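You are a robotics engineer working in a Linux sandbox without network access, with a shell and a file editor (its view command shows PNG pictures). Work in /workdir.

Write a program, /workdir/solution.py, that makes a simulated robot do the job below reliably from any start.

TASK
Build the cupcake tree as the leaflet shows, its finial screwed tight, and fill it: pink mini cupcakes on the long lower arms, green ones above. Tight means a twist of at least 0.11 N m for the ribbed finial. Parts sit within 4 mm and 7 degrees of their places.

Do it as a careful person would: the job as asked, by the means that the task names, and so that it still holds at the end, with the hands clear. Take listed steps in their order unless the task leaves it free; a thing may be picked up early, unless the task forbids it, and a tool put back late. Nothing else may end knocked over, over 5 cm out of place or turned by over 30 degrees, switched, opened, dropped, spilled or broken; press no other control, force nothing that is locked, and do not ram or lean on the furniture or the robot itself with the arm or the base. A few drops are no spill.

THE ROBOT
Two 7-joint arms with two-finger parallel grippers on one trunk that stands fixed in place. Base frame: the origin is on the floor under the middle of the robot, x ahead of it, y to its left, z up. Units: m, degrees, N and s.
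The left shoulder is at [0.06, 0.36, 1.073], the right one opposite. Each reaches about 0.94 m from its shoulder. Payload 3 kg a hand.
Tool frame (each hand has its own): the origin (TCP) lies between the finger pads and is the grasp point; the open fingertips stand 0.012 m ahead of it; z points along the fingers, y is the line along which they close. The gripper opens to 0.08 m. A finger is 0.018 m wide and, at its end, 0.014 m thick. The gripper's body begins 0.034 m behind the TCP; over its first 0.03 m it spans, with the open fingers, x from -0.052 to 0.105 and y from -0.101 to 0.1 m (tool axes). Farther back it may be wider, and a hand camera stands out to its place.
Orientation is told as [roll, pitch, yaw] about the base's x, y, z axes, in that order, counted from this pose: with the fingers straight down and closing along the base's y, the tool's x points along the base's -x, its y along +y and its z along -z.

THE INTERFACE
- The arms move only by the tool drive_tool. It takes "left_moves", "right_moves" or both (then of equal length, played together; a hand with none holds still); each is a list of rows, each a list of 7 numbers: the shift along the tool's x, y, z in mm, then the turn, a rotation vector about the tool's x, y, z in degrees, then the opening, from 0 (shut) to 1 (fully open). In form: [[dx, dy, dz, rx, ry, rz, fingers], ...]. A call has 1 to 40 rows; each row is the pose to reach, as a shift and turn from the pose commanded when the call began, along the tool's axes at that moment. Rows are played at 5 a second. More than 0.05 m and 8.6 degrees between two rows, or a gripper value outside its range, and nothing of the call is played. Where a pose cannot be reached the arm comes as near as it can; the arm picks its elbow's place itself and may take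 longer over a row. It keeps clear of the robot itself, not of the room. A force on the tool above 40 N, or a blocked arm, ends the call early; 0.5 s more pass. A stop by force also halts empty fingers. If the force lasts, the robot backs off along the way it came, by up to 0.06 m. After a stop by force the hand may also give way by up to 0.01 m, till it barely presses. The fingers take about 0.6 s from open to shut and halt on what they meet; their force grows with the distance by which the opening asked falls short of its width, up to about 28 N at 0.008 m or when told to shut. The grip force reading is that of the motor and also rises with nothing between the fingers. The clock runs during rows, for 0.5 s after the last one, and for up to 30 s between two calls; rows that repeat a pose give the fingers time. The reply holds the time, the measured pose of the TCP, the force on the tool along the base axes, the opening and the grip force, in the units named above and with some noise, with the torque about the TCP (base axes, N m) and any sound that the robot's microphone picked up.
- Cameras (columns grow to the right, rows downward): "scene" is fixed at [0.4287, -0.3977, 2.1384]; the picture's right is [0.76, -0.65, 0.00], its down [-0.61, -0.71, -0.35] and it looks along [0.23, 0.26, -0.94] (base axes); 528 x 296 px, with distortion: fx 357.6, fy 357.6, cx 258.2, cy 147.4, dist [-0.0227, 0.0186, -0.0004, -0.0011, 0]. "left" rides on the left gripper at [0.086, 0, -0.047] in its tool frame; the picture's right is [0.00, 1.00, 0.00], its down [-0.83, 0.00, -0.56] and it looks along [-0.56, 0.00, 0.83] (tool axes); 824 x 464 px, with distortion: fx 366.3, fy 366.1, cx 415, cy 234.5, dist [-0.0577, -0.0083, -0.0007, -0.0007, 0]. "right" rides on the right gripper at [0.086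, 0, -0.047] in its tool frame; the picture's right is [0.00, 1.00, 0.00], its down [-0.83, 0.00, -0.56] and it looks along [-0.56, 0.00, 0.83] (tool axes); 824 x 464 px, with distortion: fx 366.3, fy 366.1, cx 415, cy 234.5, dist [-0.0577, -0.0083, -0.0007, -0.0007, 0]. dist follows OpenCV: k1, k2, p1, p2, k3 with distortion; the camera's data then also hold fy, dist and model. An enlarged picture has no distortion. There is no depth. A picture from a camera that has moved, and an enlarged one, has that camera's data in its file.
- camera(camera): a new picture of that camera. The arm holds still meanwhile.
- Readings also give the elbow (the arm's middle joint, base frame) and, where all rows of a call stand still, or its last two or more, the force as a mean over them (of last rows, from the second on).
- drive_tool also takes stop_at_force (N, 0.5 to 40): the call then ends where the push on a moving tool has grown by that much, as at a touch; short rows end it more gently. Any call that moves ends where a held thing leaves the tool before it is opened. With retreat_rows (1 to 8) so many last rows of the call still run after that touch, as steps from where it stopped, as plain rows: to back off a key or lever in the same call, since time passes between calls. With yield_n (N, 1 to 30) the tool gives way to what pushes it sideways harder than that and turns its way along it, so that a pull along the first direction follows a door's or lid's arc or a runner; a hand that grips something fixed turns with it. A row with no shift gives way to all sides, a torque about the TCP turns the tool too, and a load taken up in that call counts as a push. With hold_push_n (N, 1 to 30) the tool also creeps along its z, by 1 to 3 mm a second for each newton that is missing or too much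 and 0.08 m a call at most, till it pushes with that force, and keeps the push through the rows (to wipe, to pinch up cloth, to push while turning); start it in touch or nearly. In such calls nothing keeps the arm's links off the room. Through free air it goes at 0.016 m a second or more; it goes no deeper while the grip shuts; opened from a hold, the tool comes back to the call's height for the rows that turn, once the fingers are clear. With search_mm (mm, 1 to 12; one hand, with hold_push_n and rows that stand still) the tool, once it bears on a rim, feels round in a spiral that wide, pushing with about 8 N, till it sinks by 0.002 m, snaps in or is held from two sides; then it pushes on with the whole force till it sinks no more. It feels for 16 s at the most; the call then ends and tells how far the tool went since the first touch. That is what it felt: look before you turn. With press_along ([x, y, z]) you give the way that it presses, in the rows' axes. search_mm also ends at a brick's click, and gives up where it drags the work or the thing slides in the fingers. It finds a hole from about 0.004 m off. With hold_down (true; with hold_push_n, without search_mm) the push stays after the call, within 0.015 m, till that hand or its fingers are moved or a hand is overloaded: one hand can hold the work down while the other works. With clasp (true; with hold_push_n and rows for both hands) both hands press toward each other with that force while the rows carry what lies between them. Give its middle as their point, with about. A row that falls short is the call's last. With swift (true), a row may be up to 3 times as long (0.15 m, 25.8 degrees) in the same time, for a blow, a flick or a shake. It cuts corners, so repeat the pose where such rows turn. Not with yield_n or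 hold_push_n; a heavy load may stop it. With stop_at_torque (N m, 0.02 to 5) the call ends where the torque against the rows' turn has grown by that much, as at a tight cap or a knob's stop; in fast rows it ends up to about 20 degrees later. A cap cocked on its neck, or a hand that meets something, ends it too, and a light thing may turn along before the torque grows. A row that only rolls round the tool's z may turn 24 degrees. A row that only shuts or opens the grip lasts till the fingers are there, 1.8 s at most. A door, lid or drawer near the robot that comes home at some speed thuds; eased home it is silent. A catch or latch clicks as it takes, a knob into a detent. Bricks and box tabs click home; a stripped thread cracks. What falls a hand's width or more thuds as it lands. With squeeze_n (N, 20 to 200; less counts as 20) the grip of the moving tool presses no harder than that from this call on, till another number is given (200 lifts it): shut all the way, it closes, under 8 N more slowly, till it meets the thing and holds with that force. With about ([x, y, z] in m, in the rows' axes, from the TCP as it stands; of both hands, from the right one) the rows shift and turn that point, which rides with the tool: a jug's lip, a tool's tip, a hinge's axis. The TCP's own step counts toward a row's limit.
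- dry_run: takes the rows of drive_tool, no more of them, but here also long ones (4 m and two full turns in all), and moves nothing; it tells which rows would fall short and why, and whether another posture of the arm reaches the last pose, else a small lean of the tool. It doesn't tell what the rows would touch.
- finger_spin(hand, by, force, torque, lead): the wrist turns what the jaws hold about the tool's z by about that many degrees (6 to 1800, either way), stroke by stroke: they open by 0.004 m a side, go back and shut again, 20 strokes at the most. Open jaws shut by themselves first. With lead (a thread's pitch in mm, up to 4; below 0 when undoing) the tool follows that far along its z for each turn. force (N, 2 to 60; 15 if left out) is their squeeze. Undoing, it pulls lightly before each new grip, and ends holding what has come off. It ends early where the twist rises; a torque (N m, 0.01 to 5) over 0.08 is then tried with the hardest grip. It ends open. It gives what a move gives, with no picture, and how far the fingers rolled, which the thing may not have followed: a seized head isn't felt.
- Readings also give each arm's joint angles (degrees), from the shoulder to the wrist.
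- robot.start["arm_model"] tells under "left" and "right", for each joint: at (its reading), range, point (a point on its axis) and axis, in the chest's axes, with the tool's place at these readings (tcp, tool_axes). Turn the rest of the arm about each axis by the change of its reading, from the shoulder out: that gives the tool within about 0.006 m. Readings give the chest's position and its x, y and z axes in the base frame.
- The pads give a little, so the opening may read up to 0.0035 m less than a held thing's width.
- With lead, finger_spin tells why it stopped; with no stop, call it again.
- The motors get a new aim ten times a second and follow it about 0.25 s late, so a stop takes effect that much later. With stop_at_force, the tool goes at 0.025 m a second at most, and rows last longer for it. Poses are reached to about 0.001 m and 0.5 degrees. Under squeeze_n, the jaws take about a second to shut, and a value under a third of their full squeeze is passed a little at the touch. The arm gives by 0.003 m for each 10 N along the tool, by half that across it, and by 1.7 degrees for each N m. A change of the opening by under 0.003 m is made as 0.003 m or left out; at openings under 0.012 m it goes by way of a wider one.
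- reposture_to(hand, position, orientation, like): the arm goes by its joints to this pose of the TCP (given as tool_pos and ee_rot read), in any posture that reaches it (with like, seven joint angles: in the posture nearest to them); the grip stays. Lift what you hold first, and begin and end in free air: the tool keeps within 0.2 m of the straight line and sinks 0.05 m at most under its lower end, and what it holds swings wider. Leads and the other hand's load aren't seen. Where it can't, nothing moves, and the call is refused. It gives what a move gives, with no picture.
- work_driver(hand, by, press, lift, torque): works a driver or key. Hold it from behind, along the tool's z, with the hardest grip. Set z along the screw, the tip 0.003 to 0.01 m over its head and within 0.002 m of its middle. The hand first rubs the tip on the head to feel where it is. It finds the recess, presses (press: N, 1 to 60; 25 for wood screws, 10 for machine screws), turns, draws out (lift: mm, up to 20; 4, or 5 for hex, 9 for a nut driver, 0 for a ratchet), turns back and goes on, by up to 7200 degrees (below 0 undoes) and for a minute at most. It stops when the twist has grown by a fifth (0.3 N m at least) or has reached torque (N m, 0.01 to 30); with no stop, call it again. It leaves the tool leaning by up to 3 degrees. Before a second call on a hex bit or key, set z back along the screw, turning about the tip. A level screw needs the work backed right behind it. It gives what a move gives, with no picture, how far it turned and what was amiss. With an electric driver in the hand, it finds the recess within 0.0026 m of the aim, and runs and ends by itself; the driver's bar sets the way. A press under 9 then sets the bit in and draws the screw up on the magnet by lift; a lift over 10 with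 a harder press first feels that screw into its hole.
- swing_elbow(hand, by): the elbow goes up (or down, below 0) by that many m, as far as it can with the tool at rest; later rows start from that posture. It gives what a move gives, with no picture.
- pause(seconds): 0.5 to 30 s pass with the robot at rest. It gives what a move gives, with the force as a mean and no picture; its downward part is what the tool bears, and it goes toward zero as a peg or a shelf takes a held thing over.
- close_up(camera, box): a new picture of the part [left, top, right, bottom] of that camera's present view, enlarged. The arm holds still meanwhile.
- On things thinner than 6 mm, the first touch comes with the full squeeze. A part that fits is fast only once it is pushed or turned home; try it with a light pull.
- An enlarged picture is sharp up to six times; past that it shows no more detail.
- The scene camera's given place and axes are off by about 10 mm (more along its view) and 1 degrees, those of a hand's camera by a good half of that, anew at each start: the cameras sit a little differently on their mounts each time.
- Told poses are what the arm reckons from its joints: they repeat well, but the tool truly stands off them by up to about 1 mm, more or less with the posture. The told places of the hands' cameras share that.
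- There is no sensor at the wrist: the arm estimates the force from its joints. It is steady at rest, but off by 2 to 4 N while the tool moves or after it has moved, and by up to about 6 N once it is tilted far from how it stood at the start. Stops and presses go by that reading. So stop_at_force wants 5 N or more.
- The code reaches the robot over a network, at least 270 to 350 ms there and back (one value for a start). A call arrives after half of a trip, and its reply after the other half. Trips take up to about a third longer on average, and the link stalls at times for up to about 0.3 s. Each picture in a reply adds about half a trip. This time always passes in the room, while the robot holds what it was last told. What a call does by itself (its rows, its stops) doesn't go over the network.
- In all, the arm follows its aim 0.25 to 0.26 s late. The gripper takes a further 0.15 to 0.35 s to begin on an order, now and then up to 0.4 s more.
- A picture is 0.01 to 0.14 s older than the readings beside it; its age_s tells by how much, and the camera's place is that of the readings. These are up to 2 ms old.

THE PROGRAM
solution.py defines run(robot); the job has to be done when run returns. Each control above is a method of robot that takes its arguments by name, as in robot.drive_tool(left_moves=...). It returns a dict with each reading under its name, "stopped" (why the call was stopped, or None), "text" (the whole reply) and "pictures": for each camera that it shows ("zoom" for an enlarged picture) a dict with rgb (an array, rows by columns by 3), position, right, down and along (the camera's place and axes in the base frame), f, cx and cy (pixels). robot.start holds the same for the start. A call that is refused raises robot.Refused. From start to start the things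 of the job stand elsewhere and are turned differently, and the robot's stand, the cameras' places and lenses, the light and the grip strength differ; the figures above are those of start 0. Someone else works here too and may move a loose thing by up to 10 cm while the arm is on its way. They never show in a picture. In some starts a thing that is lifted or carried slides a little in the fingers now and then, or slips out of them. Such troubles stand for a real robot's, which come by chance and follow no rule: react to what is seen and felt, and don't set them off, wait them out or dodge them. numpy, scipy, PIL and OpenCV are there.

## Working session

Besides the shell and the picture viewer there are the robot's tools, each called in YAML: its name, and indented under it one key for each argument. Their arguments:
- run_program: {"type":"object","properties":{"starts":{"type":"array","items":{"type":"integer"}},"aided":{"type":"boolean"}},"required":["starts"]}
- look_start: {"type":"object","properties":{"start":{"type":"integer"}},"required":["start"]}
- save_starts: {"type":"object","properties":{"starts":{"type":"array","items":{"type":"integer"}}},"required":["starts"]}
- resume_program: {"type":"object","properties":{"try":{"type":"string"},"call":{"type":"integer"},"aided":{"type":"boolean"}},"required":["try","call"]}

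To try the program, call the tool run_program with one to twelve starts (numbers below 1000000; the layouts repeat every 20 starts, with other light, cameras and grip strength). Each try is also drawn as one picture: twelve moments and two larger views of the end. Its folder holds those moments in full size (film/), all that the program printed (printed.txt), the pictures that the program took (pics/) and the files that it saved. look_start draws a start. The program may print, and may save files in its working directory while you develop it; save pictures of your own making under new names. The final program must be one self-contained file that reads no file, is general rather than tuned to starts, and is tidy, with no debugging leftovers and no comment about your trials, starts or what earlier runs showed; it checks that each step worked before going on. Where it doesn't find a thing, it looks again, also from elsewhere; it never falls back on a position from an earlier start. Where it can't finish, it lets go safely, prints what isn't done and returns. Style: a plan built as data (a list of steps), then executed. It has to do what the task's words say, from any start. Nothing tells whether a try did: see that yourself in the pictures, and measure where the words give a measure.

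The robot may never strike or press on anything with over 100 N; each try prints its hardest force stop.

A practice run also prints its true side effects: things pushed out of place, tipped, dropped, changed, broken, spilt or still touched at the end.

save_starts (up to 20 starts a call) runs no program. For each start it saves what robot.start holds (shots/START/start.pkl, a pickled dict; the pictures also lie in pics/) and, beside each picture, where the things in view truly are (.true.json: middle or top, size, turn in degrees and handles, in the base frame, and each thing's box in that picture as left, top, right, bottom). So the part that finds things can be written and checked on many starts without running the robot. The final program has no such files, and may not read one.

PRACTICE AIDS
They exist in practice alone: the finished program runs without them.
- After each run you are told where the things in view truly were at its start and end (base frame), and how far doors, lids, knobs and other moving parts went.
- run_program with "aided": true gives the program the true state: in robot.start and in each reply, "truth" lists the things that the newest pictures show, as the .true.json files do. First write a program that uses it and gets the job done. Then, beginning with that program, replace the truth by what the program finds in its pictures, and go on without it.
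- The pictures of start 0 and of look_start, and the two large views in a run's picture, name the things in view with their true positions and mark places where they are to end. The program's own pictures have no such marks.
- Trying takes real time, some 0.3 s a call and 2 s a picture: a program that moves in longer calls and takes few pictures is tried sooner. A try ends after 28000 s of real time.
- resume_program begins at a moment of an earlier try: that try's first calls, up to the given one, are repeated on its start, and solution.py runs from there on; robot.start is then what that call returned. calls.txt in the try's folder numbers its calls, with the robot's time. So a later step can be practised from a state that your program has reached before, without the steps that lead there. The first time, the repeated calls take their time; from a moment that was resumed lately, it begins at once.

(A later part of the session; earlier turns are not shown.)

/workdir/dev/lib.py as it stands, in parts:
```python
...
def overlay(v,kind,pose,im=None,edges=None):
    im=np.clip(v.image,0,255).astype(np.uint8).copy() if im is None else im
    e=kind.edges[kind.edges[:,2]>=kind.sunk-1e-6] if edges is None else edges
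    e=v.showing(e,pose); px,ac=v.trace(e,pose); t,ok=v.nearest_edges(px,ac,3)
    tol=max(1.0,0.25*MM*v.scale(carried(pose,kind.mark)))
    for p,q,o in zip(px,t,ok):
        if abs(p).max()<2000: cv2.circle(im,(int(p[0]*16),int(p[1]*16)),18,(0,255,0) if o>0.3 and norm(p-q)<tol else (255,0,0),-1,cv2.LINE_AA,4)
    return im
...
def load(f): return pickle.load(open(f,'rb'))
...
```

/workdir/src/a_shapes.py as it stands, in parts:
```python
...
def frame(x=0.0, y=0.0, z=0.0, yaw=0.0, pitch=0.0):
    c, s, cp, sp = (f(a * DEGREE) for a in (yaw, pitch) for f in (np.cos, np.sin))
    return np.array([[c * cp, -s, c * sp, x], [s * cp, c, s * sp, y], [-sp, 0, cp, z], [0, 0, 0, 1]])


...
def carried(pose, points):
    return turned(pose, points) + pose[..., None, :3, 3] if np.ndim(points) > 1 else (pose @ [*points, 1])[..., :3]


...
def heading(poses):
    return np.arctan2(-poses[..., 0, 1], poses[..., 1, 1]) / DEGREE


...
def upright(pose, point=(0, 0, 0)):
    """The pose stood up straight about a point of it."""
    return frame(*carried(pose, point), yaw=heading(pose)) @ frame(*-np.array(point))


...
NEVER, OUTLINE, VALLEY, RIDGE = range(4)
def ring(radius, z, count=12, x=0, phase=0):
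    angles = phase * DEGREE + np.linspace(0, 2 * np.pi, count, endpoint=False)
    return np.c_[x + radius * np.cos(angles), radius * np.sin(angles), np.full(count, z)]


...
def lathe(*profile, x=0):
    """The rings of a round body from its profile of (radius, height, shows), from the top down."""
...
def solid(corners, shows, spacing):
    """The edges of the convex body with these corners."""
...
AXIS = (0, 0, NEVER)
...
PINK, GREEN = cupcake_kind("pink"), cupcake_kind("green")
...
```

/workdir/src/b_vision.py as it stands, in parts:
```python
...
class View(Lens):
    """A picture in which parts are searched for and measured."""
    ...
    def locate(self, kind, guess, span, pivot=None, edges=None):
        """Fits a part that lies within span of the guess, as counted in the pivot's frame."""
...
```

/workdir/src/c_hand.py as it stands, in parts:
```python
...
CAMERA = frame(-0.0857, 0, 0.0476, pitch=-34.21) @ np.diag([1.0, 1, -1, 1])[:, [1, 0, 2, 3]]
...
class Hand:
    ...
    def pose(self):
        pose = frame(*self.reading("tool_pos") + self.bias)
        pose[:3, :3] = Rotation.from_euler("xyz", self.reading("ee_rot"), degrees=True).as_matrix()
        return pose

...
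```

```bash
cd /workdir; sed -n '165,330p' runs/013_start2/printed.txt | cut -c1-260; ls runs; ls runs/013_start2 | head -30; nproc; free -g
```

```text
left_force: [0.4, 1.0, 0.9]
left_mean force: [0.53, 1.11, 0.88]
left_moment: [0.0, 0.12, 0.08]
left_gripper_width: 0.0178
left_gripper_force: 0.0
left_joint angles: [-64.9, -45.4, 44.7, 147.2, 31.7, 71.7, -41.1]
left_elbow: [0.0349, 0.1689, 1.337]
right_tool_pos: [0.7481, -0.0515, 0.9879]
right_ee_rot: [1.2, 0.5, -79.2]
right_force: [-2.7, -0.2, -0.7]
right_mean force: [-2.81, -0.09, -0.74]
right_moment: [-0.09, -0.45, 0.3]
right_gripper_width: 0.0452
right_gripper_force: 0.1
right_joint angles: [30.0, 42.4, -9.0, 68.7, 6.8, 68.1, 100.1]
right_elbow: [0.303, -0.2341, 1.2511]
chest position: [0.0002, -0.0001, 1.0731]
chest axes: [[1.0, 0.0, 0.0], [0.0, 1.0, 0.0], [0.0, 0.0, 1.0]]
fingers rolled: 900.0
strokes: 6
  #231 finger_spin F [-1.8, 0.3, 0.1] w 0.0454 fingers rolled: 550.0 | strokes: 6 | stopped: the twist at the wrist rose to the torque asked for
time_s: 639.9
left_tool_pos: [0.4193, 0.4493, 1.0745]
left_ee_rot: [0.1, 0.2, 0.1]
left_force: [-0.2, 1.0, 0.2]
left_mean force: [-0.25, 0.86, 0.26]
left_moment: [-0.1, -0.01, 0.06]
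left_gripper_width: 0.0178
left_gripper_force: 0.1
left_joint angles: [-64.7, -45.3, 44.6, 147.3, 31.5, 71.6, -41.0]
left_elbow: [0.034, 0.1699, 1.337]
right_tool_pos: [0.7472, -0.0519, 0.9879]
right_ee_rot: [-0.9, -1.5, 64.4]
right_force: [-1.8, 0.3, 0.1]
right_mean force: [-1.74, 0.19, 0.14]
right_moment: [-0.06, -0.33, 0.17]
right_gripper_width: 0.0454
right_gripper_force: 0.1
right_joint angles: [15.0, 42.3, 13.6, 69.7, -9.6, 67.4, -35.8]
right_elbow: [0.3179, -0.271, 1.2529]
chest position: [0.0002, -0.0001, 1.0731]
chest axes: [[1.0, 0.0, 0.0], [0.0, 1.0, 0.0], [0.0, 0.0, 1.0]]
fingers rolled: 550.0
strokes: 6
stopped: the twist at the wrist rose to the torque asked for
  #234 finial e0.56 c1.00 moved [ 0.1  1.  -0.5  0.   0.  -0.2]  
== pink cupcakes call 233 t 643
  #236 long arm e0.81 c1.00 moved [-3.5 -0.6  2.  -0.1 -0.6  0.1] err [-0.51  1.16  0.44] yaw 0.8 (true tilt 1) 
  pick right pink cupcake [ 654.17 -272.71  749.12] yaw 128 lean 15
  #238 pink cupcake e0.57 c1.00 moved [-0.7  1.   1.6 -0.1 -0.3  0.4] err [-0.48  0.43  0.98] yaw -1.4 (true tilt 0) 
  #242 feel 8 N False off [ 0.02 -0.44 -0.39] F [-1.5 -1.2  2.8] J7 -82 model -120
  #243 drive_tool F [-3.2, -1.7, 0.8] w 0.0406 stopped in row 3 (right hand): the held thing left the tool; the commanded pose is now the measured one
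  holds w 0.0406 f 1.4 J [ -2.  29.  11. 119. -40.  30. -87.]
  #247 pink cupcake held e0.37 c0.85 moved [-0.5  0.2  0.5  0.1 -0.2  0. ] err [0.61 0.08 1.48] yaw -1.5 (true tilt 2) 
  #249 feel 6 N False off [ 0.96 -0.03  0.85] F [ 0.5 -1.8  1.9] J7 -106 model -120
  #252 pink cupcake e0.60 c1.00 moved [ 0.7 -1.1  0.9  0.4 -0.3 -0.5] err [-0.53  0.26  0.71] yaw 1.2 (true tilt 1) 
== pink cupcakes call 251 t 672
  #255 long arm e0.82 c1.00 moved [ 0.3 -3.9 -0.4  0.3  0.5 -0.7] err [-0.42  0.85  0.45] yaw 0.2 (true tilt 1) 
  pick right pink cupcake [ 653.84 -421.53  750.97] yaw -7 lean 0
  #257 pink cupcake e0.62 c1.00 moved [-0.3 -0.  -0.2 -0.  -0.6  2.6] err [-0.9   0.41  1.07] yaw 1.0 (true tilt 0) 
  #261 feel 8 N False off [-0.26 -0.62 -0.17] F [-2.4 -1.5  0.9] J7 -4 model -2
  #262 drive_tool F [-2.9, -1.4, 0.7] w 0.0409 stopped in row 3 (right hand): the held thing left the tool; the commanded pose is now the measured one
  holds w 0.0409 f 1.4 J [ -5.  29.  -1. 116.   2.  35.  -4.]
  #266 pink cupcake held e0.45 c0.85 moved [ 3.5 -0.2 -3.7 -0.1 -1.2 -0. ] err [ 2.55  1.88 -2.69] yaw 1.1 (true tilt 2) 
  #268 feel 6 N False off [-0.28 -0.51 -0.13] F [-2.6  0.2  0.8] J7 3 model -1
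  #271 pink cupcake e0.54 c1.00 moved [ 1.3  1.1  1.1 -0.3  0.2 -0. ] err [-0.58  0.23  0.01] yaw 0.2 (true tilt 1) 
== pink cupcakes call 270 t 706
  #274 long arm e0.83 c1.00 moved [ 0.1  0.3 -0.6 -0.2  0.5 -0.3] err [ 0.09 -0.76  0.46] yaw 0.3 (true tilt 1) 
  pick left pink cupcake [642.87 -82.36 886.72] yaw 1 lean 0
  #276 pink cupcake e0.61 c1.00 moved [-0.5  0.5 -0.1  0.1 -0.4  0.2] err [-0.12 -0.39 -0.13] yaw 0.4 (true tilt 1) 
  #278 feel 8 N False off [ 0.04  0.06 -0.71] F [ 1.  -0.3 -0.8] J7 17 model 39
  #279 drive_tool F [1.0, -0.2, -0.8] w 0.041 stopped in row 3 (left hand): the held thing left the tool; the commanded pose is now the measured one
  holds w 0.0410 f 2.2 J [-105.  -56.  120.   74.   47.   76.   18.]
  #283 pink cupcake held e0.45 c0.81 moved [ 0.1 -0.3 -1.1 -0.  -2.6 -0. ] err [ 0.6  -0.04  0.04] yaw 0.4 (true tilt 2) 
  #287 feel 6 N False off [-1.11 -0.09  0.15] F [ 0.3  1.2 -0.3] J7 -85 model -71
  #290 pink cupcake e0.60 c1.00 moved [-0.2  0.7  0.7 -0.  -0.4 -0.4] err [ 0.64  0.02 -0.31] yaw -0.1 (true tilt 1) 
== pink cupcakes call 289 t 742
  #293 long arm e0.89 c1.00 moved [ 0.1  0.1 -0.   0.2  0.1 -0.1] err [-0.41  0.62  0.5 ] yaw 0.1 (true tilt 1) 
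  pick right pink cupcake [ 654.83 -348.02  749.92] yaw 5 lean 0
  #295 pink cupcake e0.63 c1.00 moved [ 0.6 -1.6  0.7  0.  -0.5  0. ] err [-0.52  0.68  0.92] yaw -0.5 (true tilt 0) 
  #298 feel 8 N False off [0.36 0.11 0.28] F [-4.  -0.7  0.1] J7 -2 model -3
  holds w 0.0412 f 1.3 J [  0.  29.   1. 117.  -1.  34.  -2.]
  #302 pink cupcake held e0.49 c0.87 moved [ 1.6  0.1 -2.2 -0.1 -2.1 -0. ] err [ 1.07  0.83 -2.08] yaw -0.2 (true tilt 2) 
  #304 feel 6 N False off [0.18 0.09 0.16] F [-2.8  0.2  0.5] J7 -1 model -6
  #307 pink cupcake e0.59 c1.00 moved [ 1.5  0.6  0.8 -0.1  0.2  0.2] err [-0.02  0.54 -0.3 ] yaw -0.7 (true tilt 1) 
== green cupcakes call 306 t 774
  #309 short arm e0.90 c1.00 moved [-0.6  0.9 -0.1 -0.2 -0.1 -0.2] err [-0.1   0.38 -0.38] yaw 0.4 (true tilt 1) 
  pick right green cupcake [ 728.45 -346.73  751.18] yaw 180 lean 15
  #312 green cupcake e0.65 c1.00 moved [ 1.7  0.1 -0.2 -0.1 -0.2  0.2] err [0.11 0.25 1.31] yaw -0.3 (true tilt 0) 
  #316 feel 8 N False off [ 0.33 -0.56  0.48] F [-1.1 -0.9  0.2] J7 -155 model -179
  #317 drive_tool F [-1.1, -1.5, 0.2] w 0.0398 stopped in row 3 (right hand): the held thing left the tool; the commanded pose is now the measured one
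  holds w 0.0398 f 1.7 J [ -20.   38.   20.  109.  -31.   22. -157.]
  #321 green cupcake held e0.43 c0.90 moved [ 3.9  0.4 -2.7  0.   0.9  0. ] err [-2.51 -0.69 -2.48] yaw -0.7 (true tilt 1) 
  #323 feel 6 N False off [ 0.24  0.37 -0.11] F [-2.7 -1.1  1.3] J7 -169 model -178
  #326 green cupcake e0.59 c1.00 moved [ 0.5  0.2  1.1 -0.  -0.4  0.7] err [-0.6   0.27  0.62] yaw 1.0 (true tilt 1) 
== green cupcakes call 325 t 809
  #328 short arm e0.81 c1.00 moved [ 1.5 -1.1  0.1  0.2  0.2 -0.9] err [-0.96  0.39 -0.02] yaw -0.6 (true tilt 1) 
  pick right green cupcake [ 731.1  -273.88  749.58] yaw 54 lean 0
  #330 green cupcake e0.61 c1.00 moved [2.6 0.5 0.9 0.7 0.1 0.2] err [-0.41  0.31  0.79] yaw -1.0 (true tilt 0) 
  #334 feel 8 N False off [-0.55  0.78  0.71] F [-3.  -0.4  0.3] J7 -42 model -46
  holds w 0.0413 f 1.8 J [  2.  40.   6.  96.  -6.  44. -43.]
  #338 green cupcake held e0.43 c0.81 moved [-2.3  0.3  1.8  0.1 -3.8  0. ] err [-0.49 -2.23  1.49] yaw -0.9 (true tilt 1) 
  #342 feel 6 N False off [ 0.4   0.48 -0.09] F [-3.4 -1.1  2.7] J7 -39 model -46
  #345 green cupcake e0.53 c1.00 moved [ 0.5 -1.6  0.7 -0.7 -0.3  0.2] err [-0.34  0.8   0.6 ] yaw -0.4 (true tilt 1) 
== green cupcakes call 344 t 842
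  #347 short arm e0.85 c1.00 moved [-0.5 -1.4 -0.1 -0.1  0.4 -1.7] err [ 0.24 -0.07  0.02] yaw -0.1 (true tilt 1) 
  pick right green cupcake [ 727.97 -422.16  751.4 ] yaw 37 lean 0
  #349 green cupcake e0.61 c1.00 moved [-0.6  0.8 -0.1 -0.2 -0.4 -2.3] err [-1.04 -0.15  1.59] yaw -0.2 (true tilt 0) 
  #353 feel 8 N False off [ 0.38 -0.06  0.61] F [-2.1 -1.5 -0.3] J7 -38 model -40
  #354 drive_tool F [-2.0, -1.4, -0.5] w 0.0386 stopped in row 3 (right hand): the held thing left the tool; the commanded pose is now the measured one
  holds w 0.0410 f 0.9 J [ -7.  40.   2.  98.  -2.  43. -38.]
  #358 green cupcake held e0.45 c0.84 moved [-0.9  0.   0.4 -0.  -4.1 -0. ] err [-1.52 -0.65  1.74] yaw -0.3 (true tilt 2) 
  #360 feel 6 N False off [-0.15 -0.02  1.24] F [-4.2 -0.4  2.5] J7 -36 model -41
  #363 green cupcake e0.56 c1.00 moved [-0.7  0.3  0.9 -0.1 -0.3  0.5] err [-0.07  0.2   0.86] yaw 1.4 (true tilt 1) 
calls 364 time 876.0
002_start1
003_start0
004_start1
005_start1
006_start0
006_start1
007_start1
008_start1
009_start1
010_start1
011_start1
012_start2
012_start3
012_start4
012_start5
012_start6
012_start7
012_start8
012_start9
013_start2
007_long.jpg
007_long.pkl
009_long.jpg
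009_long.pkl
011_long.jpg
011_long.pkl
013_long.jpg
013_long.pkl
015_long.jpg
015_long.pkl
017_long.jpg
017_long.pkl
019_long.jpg
019_long.pkl
023_hub.jpg
023_hub.pkl
025_hub.jpg
025_hub.pkl
027_hub.jpg
027_hub.pkl
029_hub.jpg
029_hub.pkl
031_hub.jpg
031_hub.pkl
033_hub.jpg
033_hub.pkl
035_hub.jpg
035_hub.pkl
043_foot.jpg
043_foot.pkl
2
               total        used        free      shared  buff/cache   available
Mem:               3           0           3           0           0           3
Swap:              0           0           0
```

```bash
cd /workdir; ls runs/013_start2 | grep -v -E '\.(jpg|pkl|pk)$'; ls runs/013_start2/film runs/013_start2/pics | head -30; sed -n '120,164p' runs/013_start2/printed.txt | cut -c1-400; sed -n '205,236p' runs/013_start2/calls.txt | cut -c1-200
```

```text
calls.txt
film
film.png
pics
printed.txt
solution.py
runs/013_start2/film:
00_0s.png
01_38s.png
02_64s.png
03_103s.png
04_132s.png
05_171s.png
06_231s.png
07_293s.png
08_366s.png
09_513s.png
10_719s.png
11_876s.png

runs/013_start2/pics:
000_left.json
000_left.png
000_right.json
000_right.png
000_scene.json
000_scene.png
002_left.json
002_left.png
004_right.json
004_right.png
008_zoom.json
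008_zoom.png
010_zoom.json
010_zoom.png
013_zoom.json
  #193 hub e0.83 c0.92 moved [ 0.4 -1.1 -0.4  0.  -0.1  0.6] err [ 0.6  -0.92 -0.57] yaw -0.1 (true tilt 0) 
  pick left short arm [654.84 268.09 779.44] yaw 179 lean 0
  #195 short arm e0.94 c1.00 moved [ 0.8  0.4  0.8 -0.2  0.2  0.8] err [ 0.58 -0.19  0.65] yaw 0.1 (true tilt 0) 
  #199 feel 8 N False off [ 0.52  0.37 -0.22] F [-0.8 -1.  -0.1] J7 -195 model -171
  holds w 0.0067 f 41.9 J [-133.  -34.  139.  112.   31.   46. -191.]
  #204 short arm held e0.63 c1.00 moved [ 0.  -0.6  0.   0.1  0.   0.2] err [ 0.1  -0.23 -0.26] yaw -0.3 (true tilt 0) 
  #208 drive_tool F [0.7, 0.3, 1.5] w 0.0067 stopped in row 2 (left hand): the force on the tool changed by as much as was asked; the commanded pose now li
  #208 feel 6 N True off [ 0.51 -0.28  4.4 ] F [0.7 0.3 1.5] J7 -30 model -13
  #211 short arm e0.90 c1.00 moved [ 1.  -0.4 -0.4 -0.1  1.  -0.5] err [-0.44 -0.14 -0.16] yaw -0.7 (true tilt 1) 
== finial call 210 t 411
  #214 hub e0.66 c0.84 moved [-0.6  1.1  0.3  0.1  0.1  0.4] err [-0.42 -0.02 -0.24] yaw 1.3 (true tilt 0) 
  pick right finial [ 798.47 -310.58  749.3 ] yaw 30 lean 0
  #216 finial e0.60 c1.00 moved [ 1.5  1.9 -0.5 -0.3  0.3 -0. ]  
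  #220 feel 8 N False off [-0.21 -0.29 -0.59] F [-1.8  1.5  0.2] J7 -14 model -26
  holds w 0.0290 f 41.6 J [-13.  55.  24.  74. -24.  56. -15.]
  #224 finial held e0.67 c1.00 moved [0.5 0.2 0.4 0.  1.3 0. ]  
  #228 feel 6 N False off [ 0.06 -0.18  0.  ] F [-2.  -2.7 -0.4] J7 -28 model -38
  #229 finger_spin F [-1.6, -0.9, -1.2] w 0.0454 fingers rolled: 1040.0 | strokes: 7
time_s: 512.5
left_tool_pos: [0.4193, 0.4494, 1.0745]
left_ee_rot: [0.1, 0.2, 0.1]
left_force: [-0.1, -0.2, 0.2]
left_mean force: [0.03, -0.18, 0.21]
left_moment: [0.09, -0.03, 0.04]
left_gripper_width: 0.0178
left_gripper_force: 0.1
left_joint angles: [-65.2, -45.6, 44.9, 147.2, 31.8, 71.8, -41.3]
left_elbow: [0.035, 0.1679, 1.3361]
right_tool_pos: [0.7497, -0.051, 0.9893]
right_ee_rot: [1.7, 0.9, -78.5]
right_force: [-1.6, -0.9, -1.2]
right_mean force: [-1.58, -0.87, -1.28]
right_moment: [-0.03, -0.4, 0.19]
right_gripper_width: 0.0454
right_gripper_force: 0.2
right_joint angles: [28.1, 42.2, -6.1, 68.7, 5.0, 67.5, 100.2]
right_elbow: [0.3049, -0.2391, 1.252]
chest position: [0.0002, -0.0001, 1.0731]
chest axes: [[1.0, 0.0, 0.0], [0.0, 1.0, 0.0], [0.0, 0.0, 1.0]]
fingers rolled: 1040.0
strokes: 7
  #230 finger_spin F [-2.7, -0.2, -0.7] w 0.0452 fingers rolled: 900.0 | strokes: 6
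time_s: 579.1
left_tool_pos: [0.4193, 0.4493, 1.0745]
left_ee_rot: [0.1, 0.2, 0.1]
205 403.5 s drive_tool
206 404.5 s drive_tool
207 405.5 s drive_tool
208 407.9 s drive_tool
209 409.7 s drive_tool
210 411.3 s drive_tool
211 411.6 s close_up
212 415.8 s drive_tool
213 419.4 s drive_tool
214 419.7 s close_up
215 424.1 s drive_tool
216 424.4 s close_up
217 425.8 s drive_tool
218 426.9 s drive_tool
219 427.9 s drive_tool
220 430.3 s drive_tool
221 432.1 s drive_tool
222 433.9 s drive_tool
223 438.5 s drive_tool
224 438.8 s close_up
225 440.2 s drive_tool
226 441.2 s drive_tool
227 442.2 s drive_tool
228 443.4 s drive_tool
229 512.5 s finger_spin
230 579.1 s finger_spin
231 639.9 s finger_spin
232 641.3 s drive_tool
233 642.8 s drive_tool
234 643.0 s close_up
235 646.3 s drive_tool
236 646.6 s close_up
```

View /workdir/runs/013_start2/234_finial.jpg

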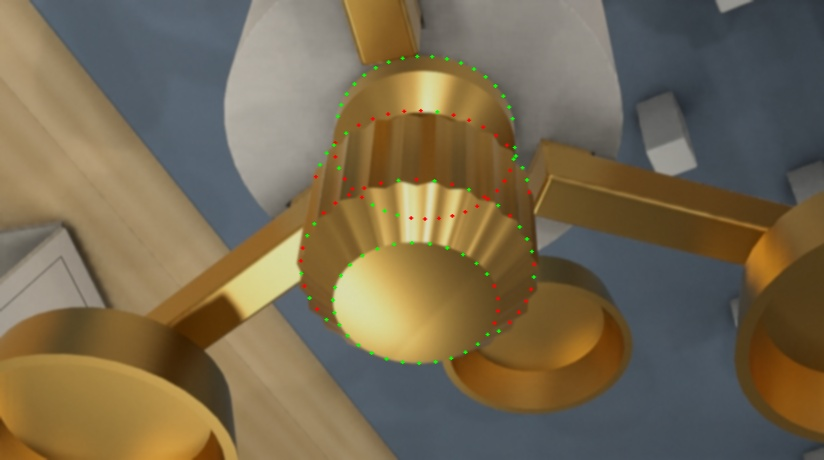

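```bash
cd /workdir; python3 - <<'E'
import collections,os,glob,pickle
t0=0;d=collections.defaultdict(list);prev=None
for l in open('runs/013_start2/calls.txt'):
    p=l.split()
    if len(p)<4 or not p[0].isdigit(): print(l); continue
    t=float(p[1]); d[(prev in('close_up','camera'),p[3])].append(t-t0); t0=t; prev=p[3]
for k,v in d.items(): print(k,len(v),round(sum(v)),round(max(v),1))
fs=sorted(glob.glob('runs/013_start2/*.jpg'))
print([(os.path.basename(f)[:3],round(os.path.getmtime(f)-os.path.getmtime(fs[0]))) for f in fs][::4])
s=pickle.load(open('shots/0/start.pkl','rb'))
print(s['arm_model']['left'])
print(s['text'][:1500] if 'text' in s else s.keys())
E
```

```text
(False, 'drive_tool') 183 377 5.2
(False, 'camera') 13 4 0.4
(True, 'drive_tool') 89 275 12.6
(False, 'close_up') 76 24 0.4
(False, 'finger_spin') 3 196 69.1
[('007', 0), ('015', 15), ('025', 36), ('033', 52), ('054', 116), ('070', 152), ('085', 194), ('100', 237), ('120', 291), ('140', 328), ('156', 370), ('173', 408), ('190', 453), ('211', 499), ('234', 851), ('252', 893), ('271', 951), ('290', 1025), ('307', 1089), ('326', 1158), ('345', 1221), ('363', 1288)]
{'at': [20.62, 5.93, 5.37, 114.91, -0.6, 59.23, 26.37], 'range': [[-164.0, 164.0], [-99.0, 99.0], [-164.0, 164.0], [6.0, 174.0], [-164.0, 164.0], [-33.0, 179.0], [-209.0, 119.0]], 'point': [[0.06, 0.36, 0.0], [0.06, 0.36, 0.0], [0.0905, 0.3485, 0.3143], [0.1643, 0.3125, 0.3058], [0.4983, 0.1486, 0.18], [0.4983, 0.1486, 0.18], [0.5771, 0.1096, 0.0729]], 'axis': [[0.0, 0.0, -1.0], [0.3521, 0.936, 0.0], [-0.0967, 0.0364, -0.9947], [0.4377, 0.8991, -0.0097], [-0.77, 0.3804, 0.5122], [0.4425, 0.8968, -0.0007], [0.001, 0.0003, 1.0]], 'slides': [False, False, False, False, False, False, False], 'tcp': [0.577, 0.1096, -0.0271], 'tool_axes': [[-1.0,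 -0.0018, 0.001], [-0.0018, 1.0, -0.0003], [-0.001, -0.0003, -1.0]]}
time_s: 0.0
left_tool_pos: [0.5771, 0.1096, 1.0459]
left_ee_rot: [0.0, 0.1, 0.1]
left_force: [0.0, 0.0, 0.0]
left_moment: [0.0, 0.0, 0.0]
left_gripper_width: 0.0799
left_gripper_force: 0.1
left_joint angles: [20.6, 5.9, 5.4, 114.9, -0.6, 59.2, 26.4]
left_elbow: [0.1641, 0.3129, 1.3791]
right_tool_pos: [0.4769, -0.2504, 1.0978]
right_ee_rot: [0.0, 0.1, 0.0]
right_force: [0.0, 0.0, 0.0]
right_moment: [0.0, 0.0, 0.0]
right_gripper_width: 0.0799
right_gripper_force: 0.1
right_joint angles: [6.6, -21.5, 7.4, 137.1, 3.0, 64.4, 12.2]
right_elbow: [0.0189, -0.3539, 1.3968]
chest position: [-0.0001, -0.0001, 1.073]
chest axes: [[1.0, 0.0, 0.0], [0.0, 1.0, 0.0], [0.0, 0.0, 1.0]]
```

```bash
cd /workdir; cat dev/lib.py dev/t3.py dev/t4.py; python3 -c "
import json
for t in json.load(open('shots/0/pics/000_scene.true.json')): print(t)
" | cut -c1-260
```

```text
import sys,glob,pickle,time
def source(parts='abcdef'):
    return ''.join(open(f).read() for f in sorted(glob.glob('/workdir/src/?_*.py')) if f.split('/')[-1][0] in parts)
exec(compile(source('abcdef'),'solution','exec'))
np.set_printoptions(precision=2,suppress=True,linewidth=170)
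def overlay(v,kind,pose,im=None,edges=None):
    im=np.clip(v.image,0,255).astype(np.uint8).copy() if im is None else im
    e=kind.edges[kind.edges[:,2]>=kind.sunk-1e-6] if edges is None else edges
    e=v.showing(e,pose); px,ac=v.trace(e,pose); t,ok=v.nearest_edges(px,ac,3)
    tol=max(1.0,0.25*MM*v.scale(carried(pose,kind.mark)))
    for p,q,o in zip(px,t,ok):
        if abs(p).max()<2000: cv2.circle(im,(int(p[0]*16),int(p[1]*16)),18,(0,255,0) if o>0.3 and norm(p-q)<tol else (255,0,0),-1,cv2.LINE_AA,4)
    return im
def kit():
    P=[Part(FOOT,frame(.795,-.05,.75,0)),Part(POST,frame(.855,-.21,.754,30)),Part(HUB,frame(.655,-.19,.75,30)),Part(HUB,frame(.743,-.19,.75,30)),Part(FINIAL,frame(.8,-.31,.75))]
    for y in(-.272,-.347,-.422): P+=[Part(PINK,frame(.655,y,.75)),Part(GREEN,frame(.73,y,.75))]
    for y in(.052,.16,.268): P+=[Part(SHORT_ARM,frame(.655,y,.78)),Part(LONG_ARM,frame(.655,y+.054,.78))]
    return P
def load(f): return pickle.load(open(f,'rb'))
def classes(v):
    C=dict(mat=(60,80,140),pale=(255,255,255),pink=(255,0,255),green=(0,255,0),wood=(120,70,30),paper=(255,0,0),brass=(255,220,0))
    im=np.zeros(v.image.shape,np.uint8)
    for k,m in v.masks.items(): im[m]=C[k]
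    return im
from lib import *
K=kit()
for i in map(int,sys.argv[1:]):
    t=time.time(); P=[load(f'../runs/012_start{i}/{n}.pkl') for n in('look_left','look_right')]
    V=[View(p,np.eye(4),white_of(p)) for p in P]
    f=[x for v in V for x in v.search(HUB,1,0.78,0.15)]; print(i,'floor',[(x.pose[:3,3].round(3).tolist(),float(round(x.edges,2)),float(round(x.colours,2))) for x in f])
    floor=max(f,key=lambda x:x.edges*x.colours).pose[2,3]
    F=take_stock(V,floor,0.01); o=[]
    for k in K:
        c=[p for p in F if p.kind is k.kind]
        if not c: o.append(k.kind.name+' NONE'); continue
        p=min(c,key=lambda p:norm(p.mark-k.mark)); e=(p.mark-k.mark)*1000; y=wrapped(heading(p.pose)-heading(k.pose),k.kind.symmetry)
        o.append('%s%s %d,%d,%d,%d'%('!!' if norm(e[:2])>20 or abs(y)>10 else '',k.kind.name[:3],*e,y))
    print('   ',len(F),' | '.join(o),'%.1fs'%(time.time()-t))
    for v,n in zip(V,'lr'):
        im=None
        for p in F: im=overlay(v,p.kind,p.pose,im)
        cv2.imwrite(f'../pics/s{i}{n}.png',im[...,::-1])
from lib import *
class R: start=load('../shots/0/start.pkl')
hands=[Hand(R,s) for s in('left','right')]
room=Room(.75,kit()); foot=room.parts[0]
t=time.time()
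if len(sys.argv)>1: site=frame(*map(float,sys.argv[1:3]),.75,float(sys.argv[3])); 
else: foot.pose,site=choose_site(room,hands,foot)
print(site[:3,3]*1000,heading(site),time.time()-t)
foot.pose=site; foot.seat=('foot',0)
for h in hands: h.aim=h.home
def trip(h,end):
    t=time.time(); r=room.route(h,end); h.aim=end; return '%d rows top %.3f %.1fs'%(len(r),max(p[2,3] for p in r),time.time()-t)
for step in PLAN[1:]:
    while room.empty_seats(step):
        t=time.time(); S=room.seats(step)
        w=Ways(room,hands,step,room.loose(step.kind)+(room.placed(step.name) if step.kind.soft else []))
        m=w.next_move(); h=m.hand; p=m.part; p.pose=p.pose@m.turn; goal=S[m.seat][1]@m.grip
        print(step.name,m.seat,'%.1f'%(m.margin*1000),h.side,p.pose[:2,3]*1000,'yaw %d -> %d'%(heading(p.pose@m.grip),heading(goal)),'lean %d'%np.degrees(-np.arcsin(m.grip[2,0])),'roll %d %d'%(h.roll(p.pose@m.grip),h.roll(goal)),'%.1fs'%(time.time()-t))
        t=time.time(); V=room.viewpoints(h,S[m.seat][0],heading(goal)); v=V[0]
        print('     view',len(V),(inv(v)@[*S[m.seat][0].mark,1])[:3]*1000,round(heading(v)),'lean %d'%np.degrees(-np.arcsin(v[2,0])),'%.1fs'%(time.time()-t),end=' | '); print(trip(h,v),end=' | ')
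        h.opening=step.kind.opening
        print(trip(h,raised(p.pose@m.grip,p.kind.hover)),end=' | '); h.load,h.grip=p,m.grip; h.opening=step.kind.width
        print(trip(h,raised(goal,step.depth+.012))); h.load=None; h.opening=step.kind.opening; h.aim=raised(goal,step.slide+p.kind.hover)
        p.pose=S[m.seat][1]; p.seat=(step.name,m.seat)
time_s
things
```

```bash
cd /workdir; R=runs/013_start2; python3 dev/grid.py held 2 0.8 $R/266_pink.jpg $R/321_green.jpg $R/257_pink.jpg $R/326_green.jpg; cat dev/grid.py
```

```text
import sys,cv2,numpy as np
# grid.py out cols scale files...
out,cols,sc=sys.argv[1],int(sys.argv[2]),float(sys.argv[3]); ims=[]
for f in sys.argv[4:]:
    im=cv2.imread(f); im=cv2.resize(cv2.rotate(im,cv2.ROTATE_180),(int(824*sc),int(464*sc)),interpolation=cv2.INTER_AREA)
    cv2.putText(im,'/'.join(f.split('/')[-2:])[:-4],(3,13),0,0.42,(0,0,255),1); ims.append(im)
while len(ims)%cols: ims.append(ims[0]*0)
cv2.imwrite(f'/workdir/pics/{out}.png',np.vstack([np.hstack(ims[i:i+cols]) for i in range(0,len(ims),cols)]))
```

View /workdir/pics/held.png

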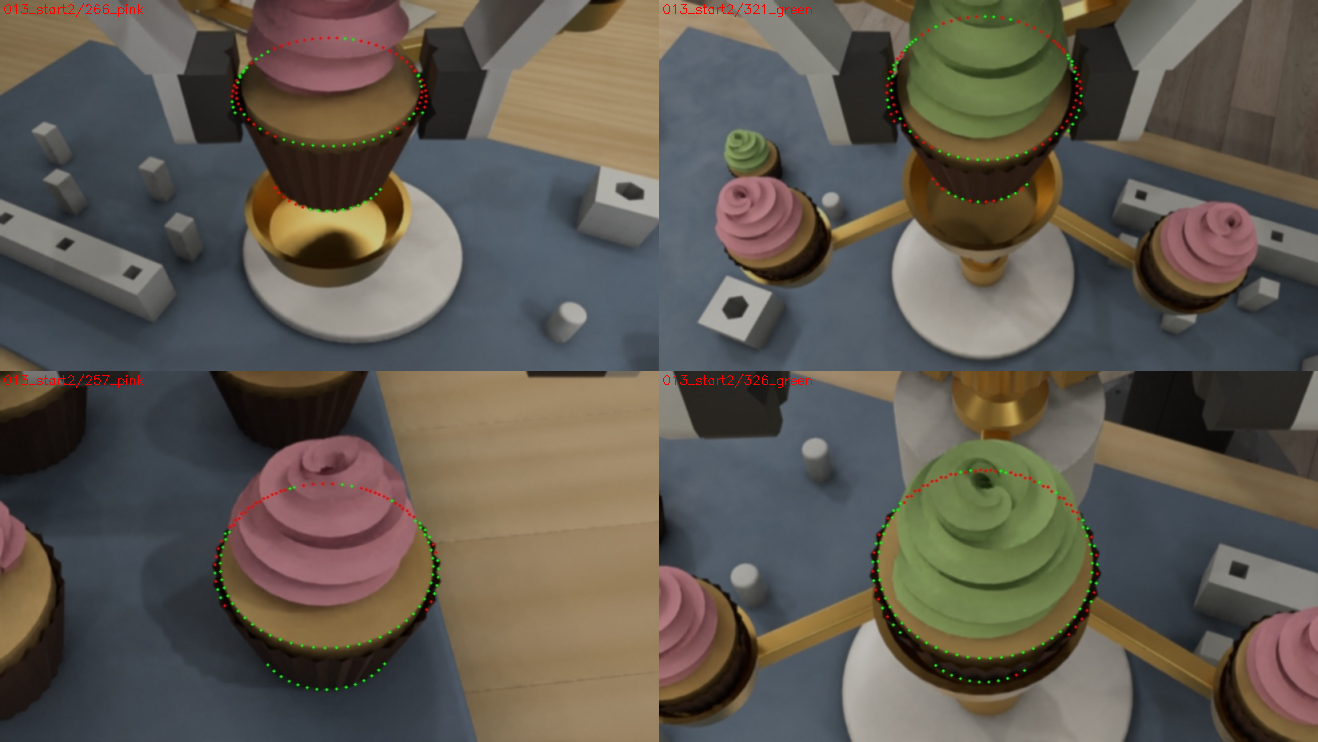

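```bash
cd /workdir/dev; cat > t5.py <<'E'
from lib import *
import json
def cake_edges(v):
    if v==0: return PINK.edges
    rim=lathe((8, 23.5+v, NEVER),(21,23.5,VALLEY),(22.2,23.5,NEVER))
    rim2=lathe((21,23.5,NEVER),(22.2,22.3,OUTLINE),(16,0,OUTLINE),AXIS)
    rim2=rim2[rim2[:,2]<0.01]
    sides=solid(np.vstack([ring(22.2,22.3,24),ring(16,0,24)]),OUTLINE,1.2); sides=sides[abs(sides[:,5])>0.5]
    return np.vstack([rim,rim2,sides])
def err(d,kind,pose):
    c=carried(pose,np.array([0,0,.0243])); t=min([t for t in d['truth'] if kind.name.split()[0] in t['name']],key=lambda t:norm(c-t['centre']))
    return (c-t['centre'])*1000
fs=sorted(glob.glob('../runs/013_start2/*_pink.pkl')+glob.glob('../runs/013_start2/*_green.pkl'))
D=[load(f) for f in fs]; V=[View(d['pic'],d['fix'],d['white']) for d in D]
for name,v,sx,sy in [('old',0,1,1),('new',20,1,1),('new',20,1,.94),('new',20,1.03,.94),('new',20,1,.91),('new',30,1,.94)]:
    out={True:[],False:[]}
    for f,d,view in zip(fs,D,V):
        kind=PINK if 'pink' in f else GREEN; held=d['pivot'] is not None
        if not held and sy!=1: continue
        e=cake_edges(v).copy()
        if held: e[:,0]*=sx; e[:,1]*=sy
        g=d['guess']
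        if held:
            # turn the cake's frame to the hand's so the squeeze is along the jaws
            g=g@frame(yaw=heading(inv(g)@d['pivot']))
        fit=view.locate(kind,g,d['span'],d['pivot'],e)
        E=err(d,kind,fit.pose); tilt=np.degrees(np.arccos(fit.pose[2,2]))
        if held: E=inv(upright(d['pivot']))[:3,:3]@E
        out[held].append([*E,tilt,fit.edges])
        if v==20 and (sx,sy)==((1,.94) if held else (1,1)): cv2.imwrite('../pics/k_'+f.split('/')[-1][:-4]+'.png',overlay(view,kind,fit.pose,edges=e)[...,::-1])
    print(name,v,sx,sy)
    print(np.array(out[True]).T)
    if out[False]: a=np.array(out[False]); print('  standing mean',a.mean(0),'sd',a.std(0),'min',a[:,4].min())
E
python3 t5.py; cd ..; python3 dev/grid.py held 2 0.8 pics/k_266_pink.png pics/k_321_green.png pics/k_257_pink.png pics/k_326_green.png
```

```text
old 0 1 1
[[ 2.82  2.33  6.23  4.23  2.77 -2.18 -1.16]
 [-0.76  0.43  0.65 -0.01 -0.62 -0.1   0.96]
 [-3.05 -1.91 -5.9  -4.67 -2.71  1.37  1.63]
 [ 0.62  2.95  0.85  1.85  0.4   3.72  5.4 ]
 [ 0.44  0.5   0.46  0.49  0.41  0.45  0.45]]
  standing mean [-0.35  0.28  0.62  0.82  0.59] sd [0.41 0.3  0.57 0.38 0.03] min 0.527220947265625
new 20 1 1
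[[ 2.58  4.26  4.13  3.57  3.4   4.07  3.52]
 [-0.51  0.16  0.43  0.24 -0.46  0.39  0.77]
 [-2.74 -3.54 -3.84 -4.04 -3.31 -4.24 -2.76]
 [ 0.6   2.31  2.18  2.11  0.85  0.93  2.61]
 [ 0.68  0.85  0.82  0.83  0.69  0.8   0.82]]
  standing mean [-0.6   0.12  0.54  0.89  0.68] sd [0.71 0.38 0.85 0.57 0.06] min 0.531068259791324
new 20 1 0.94
[[-0.57 -2.75 -1.63 -1.02  0.11 -0.37 -1.06]
 [-0.67  0.4   0.47  0.29 -0.35  0.38  0.97]
 [ 1.34  2.37  1.19 -0.34  0.64 -0.47  0.52]
 [ 1.19  4.91  4.14  3.42  0.6   2.3   2.45]
 [ 0.56  0.85  0.83  0.65  0.72  0.6   0.67]]
new 20 1.03 0.94
[[-0.42 -2.7  -2.09 -0.61  0.15 -0.02 -1.33]
 [-0.73  0.41  0.48  0.32 -0.3   0.34  1.03]
 [ 1.82  2.78  2.16 -0.42  0.47 -0.32  1.15]
 [ 1.04  4.74  4.4   2.66  1.94  2.17  2.38]
 [ 0.59  0.86  0.84  0.62  0.69  0.68  0.64]]
new 20 1 0.91
[[-1.87 -3.32 -2.24 -3.4  -1.35 -2.62 -3.13]
 [-0.59  0.53  0.5   0.59 -0.37  0.48  1.06]
 [ 2.49  1.92  0.97  0.9   2.4   1.24  1.78]
 [ 3.11  2.42  2.26  1.9   0.64  2.38  1.8 ]
 [ 0.64  0.67  0.71  0.69  0.61  0.51  0.73]]
new 30 1 0.94
[[ 0.16 -2.77 -2.   -1.13 -0.49 -0.34 -3.7 ]
 [-0.68  0.4   0.48  0.28 -0.27  0.37  1.01]
 [ 0.23  2.4   1.59 -0.22  1.56 -0.5   3.44]
 [ 0.68  4.94  4.46  3.56  0.96  2.3   5.3 ]
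 [ 0.62  0.86  0.83  0.65  0.74  0.61  0.83]]
```

View /workdir/pics/held.png

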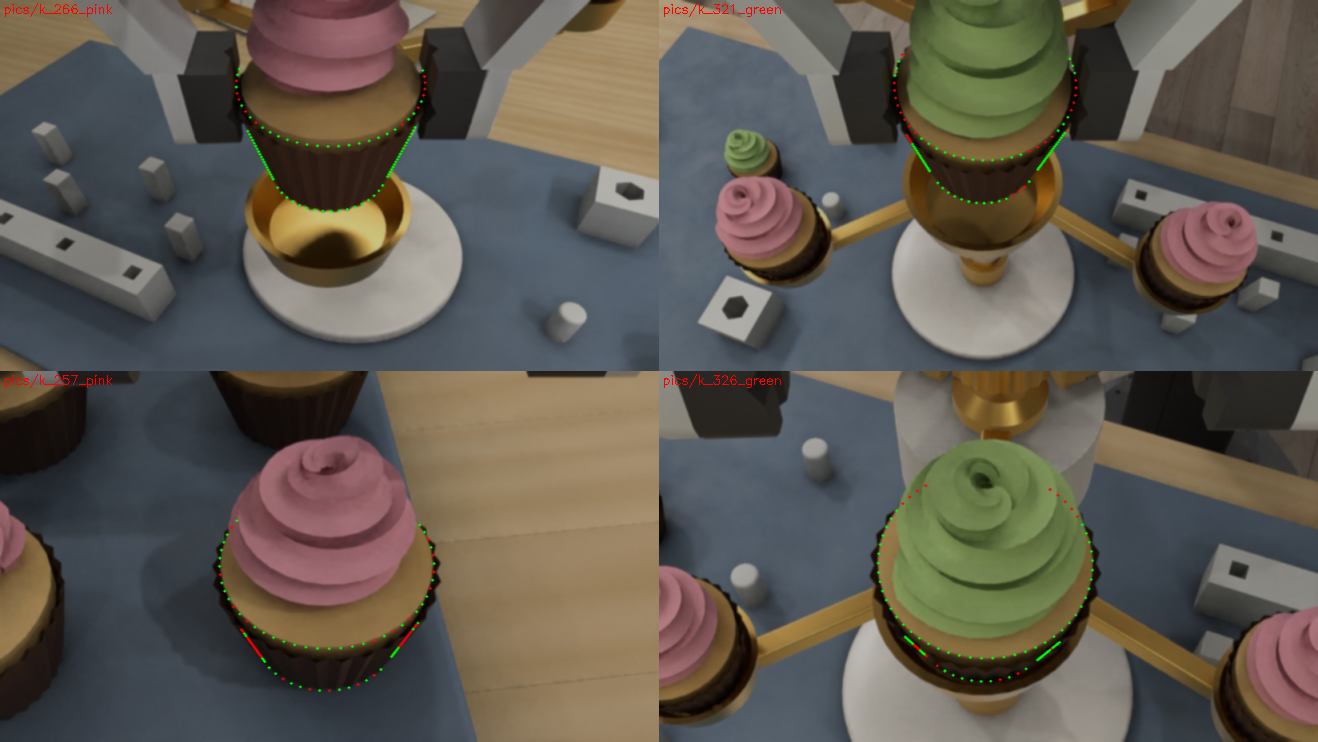

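```bash
cd /workdir/dev; cat > t6.py <<'E'
from lib import *
def cake_edges(rim=21,top=22.2,bot=16,zr=23.5):
    a=lathe((8,43,NEVER),(rim,zr,VALLEY),(rim+1,zr,NEVER))
    b=lathe((top,22.3,NEVER),(bot,0,OUTLINE),AXIS)
    sides=solid(np.vstack([ring(top,22.3,36),ring(bot,0,36)]),OUTLINE,2); sides=sides[abs(sides[:,5])>0.5]
    return np.vstack([a,b,sides])
def err(d,kind,pose):
    c=carried(pose,np.array([0,0,.0243])); t=min([t for t in d['truth'] if kind.name.split()[0] in t['name']],key=lambda t:norm(c-t['centre']))
    return (c-t['centre'])*1000
fs=sorted(glob.glob('../runs/013_start2/*_pink.pkl')+glob.glob('../runs/013_start2/*_green.pkl'))
D=[load(f) for f in fs]; V=[View(d['pic'],d['fix'],d['white']) for d in D]
def test(held,e,sx=1,sy=1):
    out=[]
    for f,d,view in zip(fs,D,V):
        kind=PINK if 'pink' in f else GREEN
        if held!=(d['pivot'] is not None): continue
        e2=e.copy(); e2[:,0]*=sx; e2[:,1]*=sy; g=d['guess']
        if held: g=g@frame(yaw=heading(inv(g)@d['pivot']))
        fit=view.locate(kind,g,d['span'],d['pivot'],e2)
        E=err(d,kind,fit.pose); tilt=np.degrees(np.arccos(fit.pose[2,2]))
        E=inv(upright(view.told@inv(CAMERA)))[:3,:3]@E
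        out.append([*E,tilt,fit.edges])
    a=np.array(out); return 'mean %s sd %s min %.2f'%(a.mean(0),a.std(0),a[:,4].min())
for k in [dict(),dict(top=22.8),dict(top=22.8,bot=16.4),dict(top=22.4,bot=16.3,rim=20.8),dict(top=22.4,bot=16.3,rim=21,zr=24)]:
    e=cake_edges(**k); print(k,'standing',test(False,e))
    for s in((.97,.97),(.955,.955),(.94,.94),(1,.95)): print('     held',s,test(True,e,*s))
E
python3 t6.py
```

```text
{} standing mean [-0.06  0.26  0.58  0.88  0.74] sd [0.58 0.36 0.66 0.28 0.04] min 0.67
     held (0.97, 0.97) mean [ 1.5   0.18 -2.1   2.31  0.77] sd [0.37 0.43 0.51 1.09 0.07] min 0.63
     held (0.955, 0.955) mean [ 0.28  0.2  -1.23  2.71  0.77] sd [0.55 0.44 0.56 1.2  0.05] min 0.67
     held (0.94, 0.94) mean [-0.75  0.22 -0.55  3.08  0.77] sd [0.73 0.49 0.55 1.26 0.06] min 0.68
     held (1, 0.95) mean [ 0.59  0.24 -0.83  2.32  0.77] sd [0.73 0.46 0.69 1.27 0.05] min 0.70
{'top': 22.8} standing mean [-0.22  0.25  0.69  0.79  0.75] sd [0.6  0.37 0.67 0.14 0.09] min 0.61
     held (0.97, 0.97) mean [ 3.33  0.14 -3.92  1.53  0.81] sd [0.46 0.43 0.79 0.96 0.05] min 0.70
     held (0.955, 0.955) mean [ 1.83  0.18 -2.74  2.08  0.82] sd [0.52 0.42 0.75 1.11 0.04] min 0.73
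     held (0.94, 0.94) mean [ 0.37  0.23 -1.6   2.63  0.84] sd [0.65 0.42 0.68 1.23 0.04] min 0.74
     held (1, 0.95) mean [ 1.44  0.24 -1.65  2.06  0.88] sd [0.7  0.42 0.68 1.26 0.03] min 0.83
{'top': 22.8, 'bot': 16.4} standing mean [-0.02  0.25  0.59  0.67  0.79] sd [0.47 0.36 0.57 0.49 0.07] min 0.65
     held (0.97, 0.97) mean [ 3.51  0.13 -3.68  2.11  0.84] sd [0.47 0.42 0.93 1.05 0.05] min 0.73
     held (0.955, 0.955) mean [ 2.05  0.18 -2.56  2.62  0.86] sd [0.52 0.42 0.83 1.17 0.03] min 0.79
     held (0.94, 0.94) mean [ 0.57  0.23 -1.51  3.55  0.86] sd [0.66 0.42 0.72 1.24 0.03] min 0.80
     held (1, 0.95) mean [ 1.7   0.23 -1.61  2.92  0.91] sd [0.69 0.42 0.71 1.3  0.03] min 0.88
{'top': 22.4, 'bot': 16.3, 'rim': 20.8} standing mean [-0.43  0.25  1.    0.71  0.72] sd [0.51 0.34 0.72 0.59 0.06] min 0.58
     held (0.97, 0.97) mean [ 1.98  0.17 -2.37  3.25  0.81] sd [0.33 0.42 0.5  1.01 0.07] min 0.68
     held (0.955, 0.955) mean [ 0.74  0.21 -1.56  3.62  0.85] sd [0.7  0.42 0.77 1.27 0.04] min 0.77
     held (0.94, 0.94) mean [-0.65  0.25 -0.51  4.14  0.86] sd [0.84 0.43 0.71 1.36 0.03] min 0.81
     held (1, 0.95) mean [ 0.68  0.26 -0.79  3.36  0.89] sd [0.74 0.42 0.6  1.31 0.04] min 0.84
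{'top': 22.4, 'bot': 16.3, 'rim': 21, 'zr': 24} standing mean [-0.17  0.25  0.37  0.71  0.74] sd [0.63 0.36 0.74 0.58 0.06] min 0.65
     held (0.97, 0.97) mean [ 2.4   0.15 -3.    3.42  0.8 ] sd [0.32 0.43 0.52 1.1  0.07] min 0.66
     held (0.955, 0.955) mean [ 1.12  0.2  -2.08  3.83  0.81] sd [0.49 0.43 0.54 1.22 0.06] min 0.72
     held (0.94, 0.94) mean [ 0.07  0.23 -1.33  3.77  0.85] sd [0.78 0.44 0.79 1.42 0.05] min 0.79
     held (1, 0.95) mean [ 1.24  0.24 -1.51  3.45  0.86] sd [0.6  0.42 0.64 1.32 0.05] min 0.79
```

```bash
cd /workdir; cp solution.py /tmp/solution_013.py; cat > solution.py <<'E'
import numpy as np, cv2
def run(robot):
    def go(z=0,rz=0,g=0.0,n=4):
        r=robot.drive_tool(right_moves=[[0,0,z,0,0,rz,g]]*n); return r
    def shot(name):
        r=robot.camera(camera='right'); cv2.imwrite(name+'.png',r['pictures']['right']['rgb'][...,::-1])
    def show(tag,r): print(tag,'yaw',r['right_ee_rot'][2],'M',r['right_moment'],'F',r.get('right_mean force'),'w',r['right_gripper_width'],r['right_gripper_force'],r['stopped'],[l for l in r['text'].split('\n') if 'sound' in l or 'hear' in l or 'mean m' in l])
    print(robot.start['text'][-300:])
    show('down',go(z=4,g=0.55)); shot('a0')
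    for s in (1,1,1,-1,-1,-1,-1,-1,1,1): show('free %+d'%s,go(rz=s,g=0.55))
    show('shut',go(n=10)); show('rest',go())
    for i in range(3): show('cw',go(rz=0.5))
    shot('a1')
    for i in range(3): show('back',go(rz=-0.5))
    for i in range(14): show('ccw',go(rz=-0.5))
    shot('a2')
    for i in range(8): show('ccw3',go(rz=-3))
    shot('a3')
    for i in range(10): show('cw3',go(rz=3))
    for i in range(12): show('cw1',go(rz=1))
    shot('a4')
    show('open',go(g=0.6,n=6))
E
```

```text
(no output)
```

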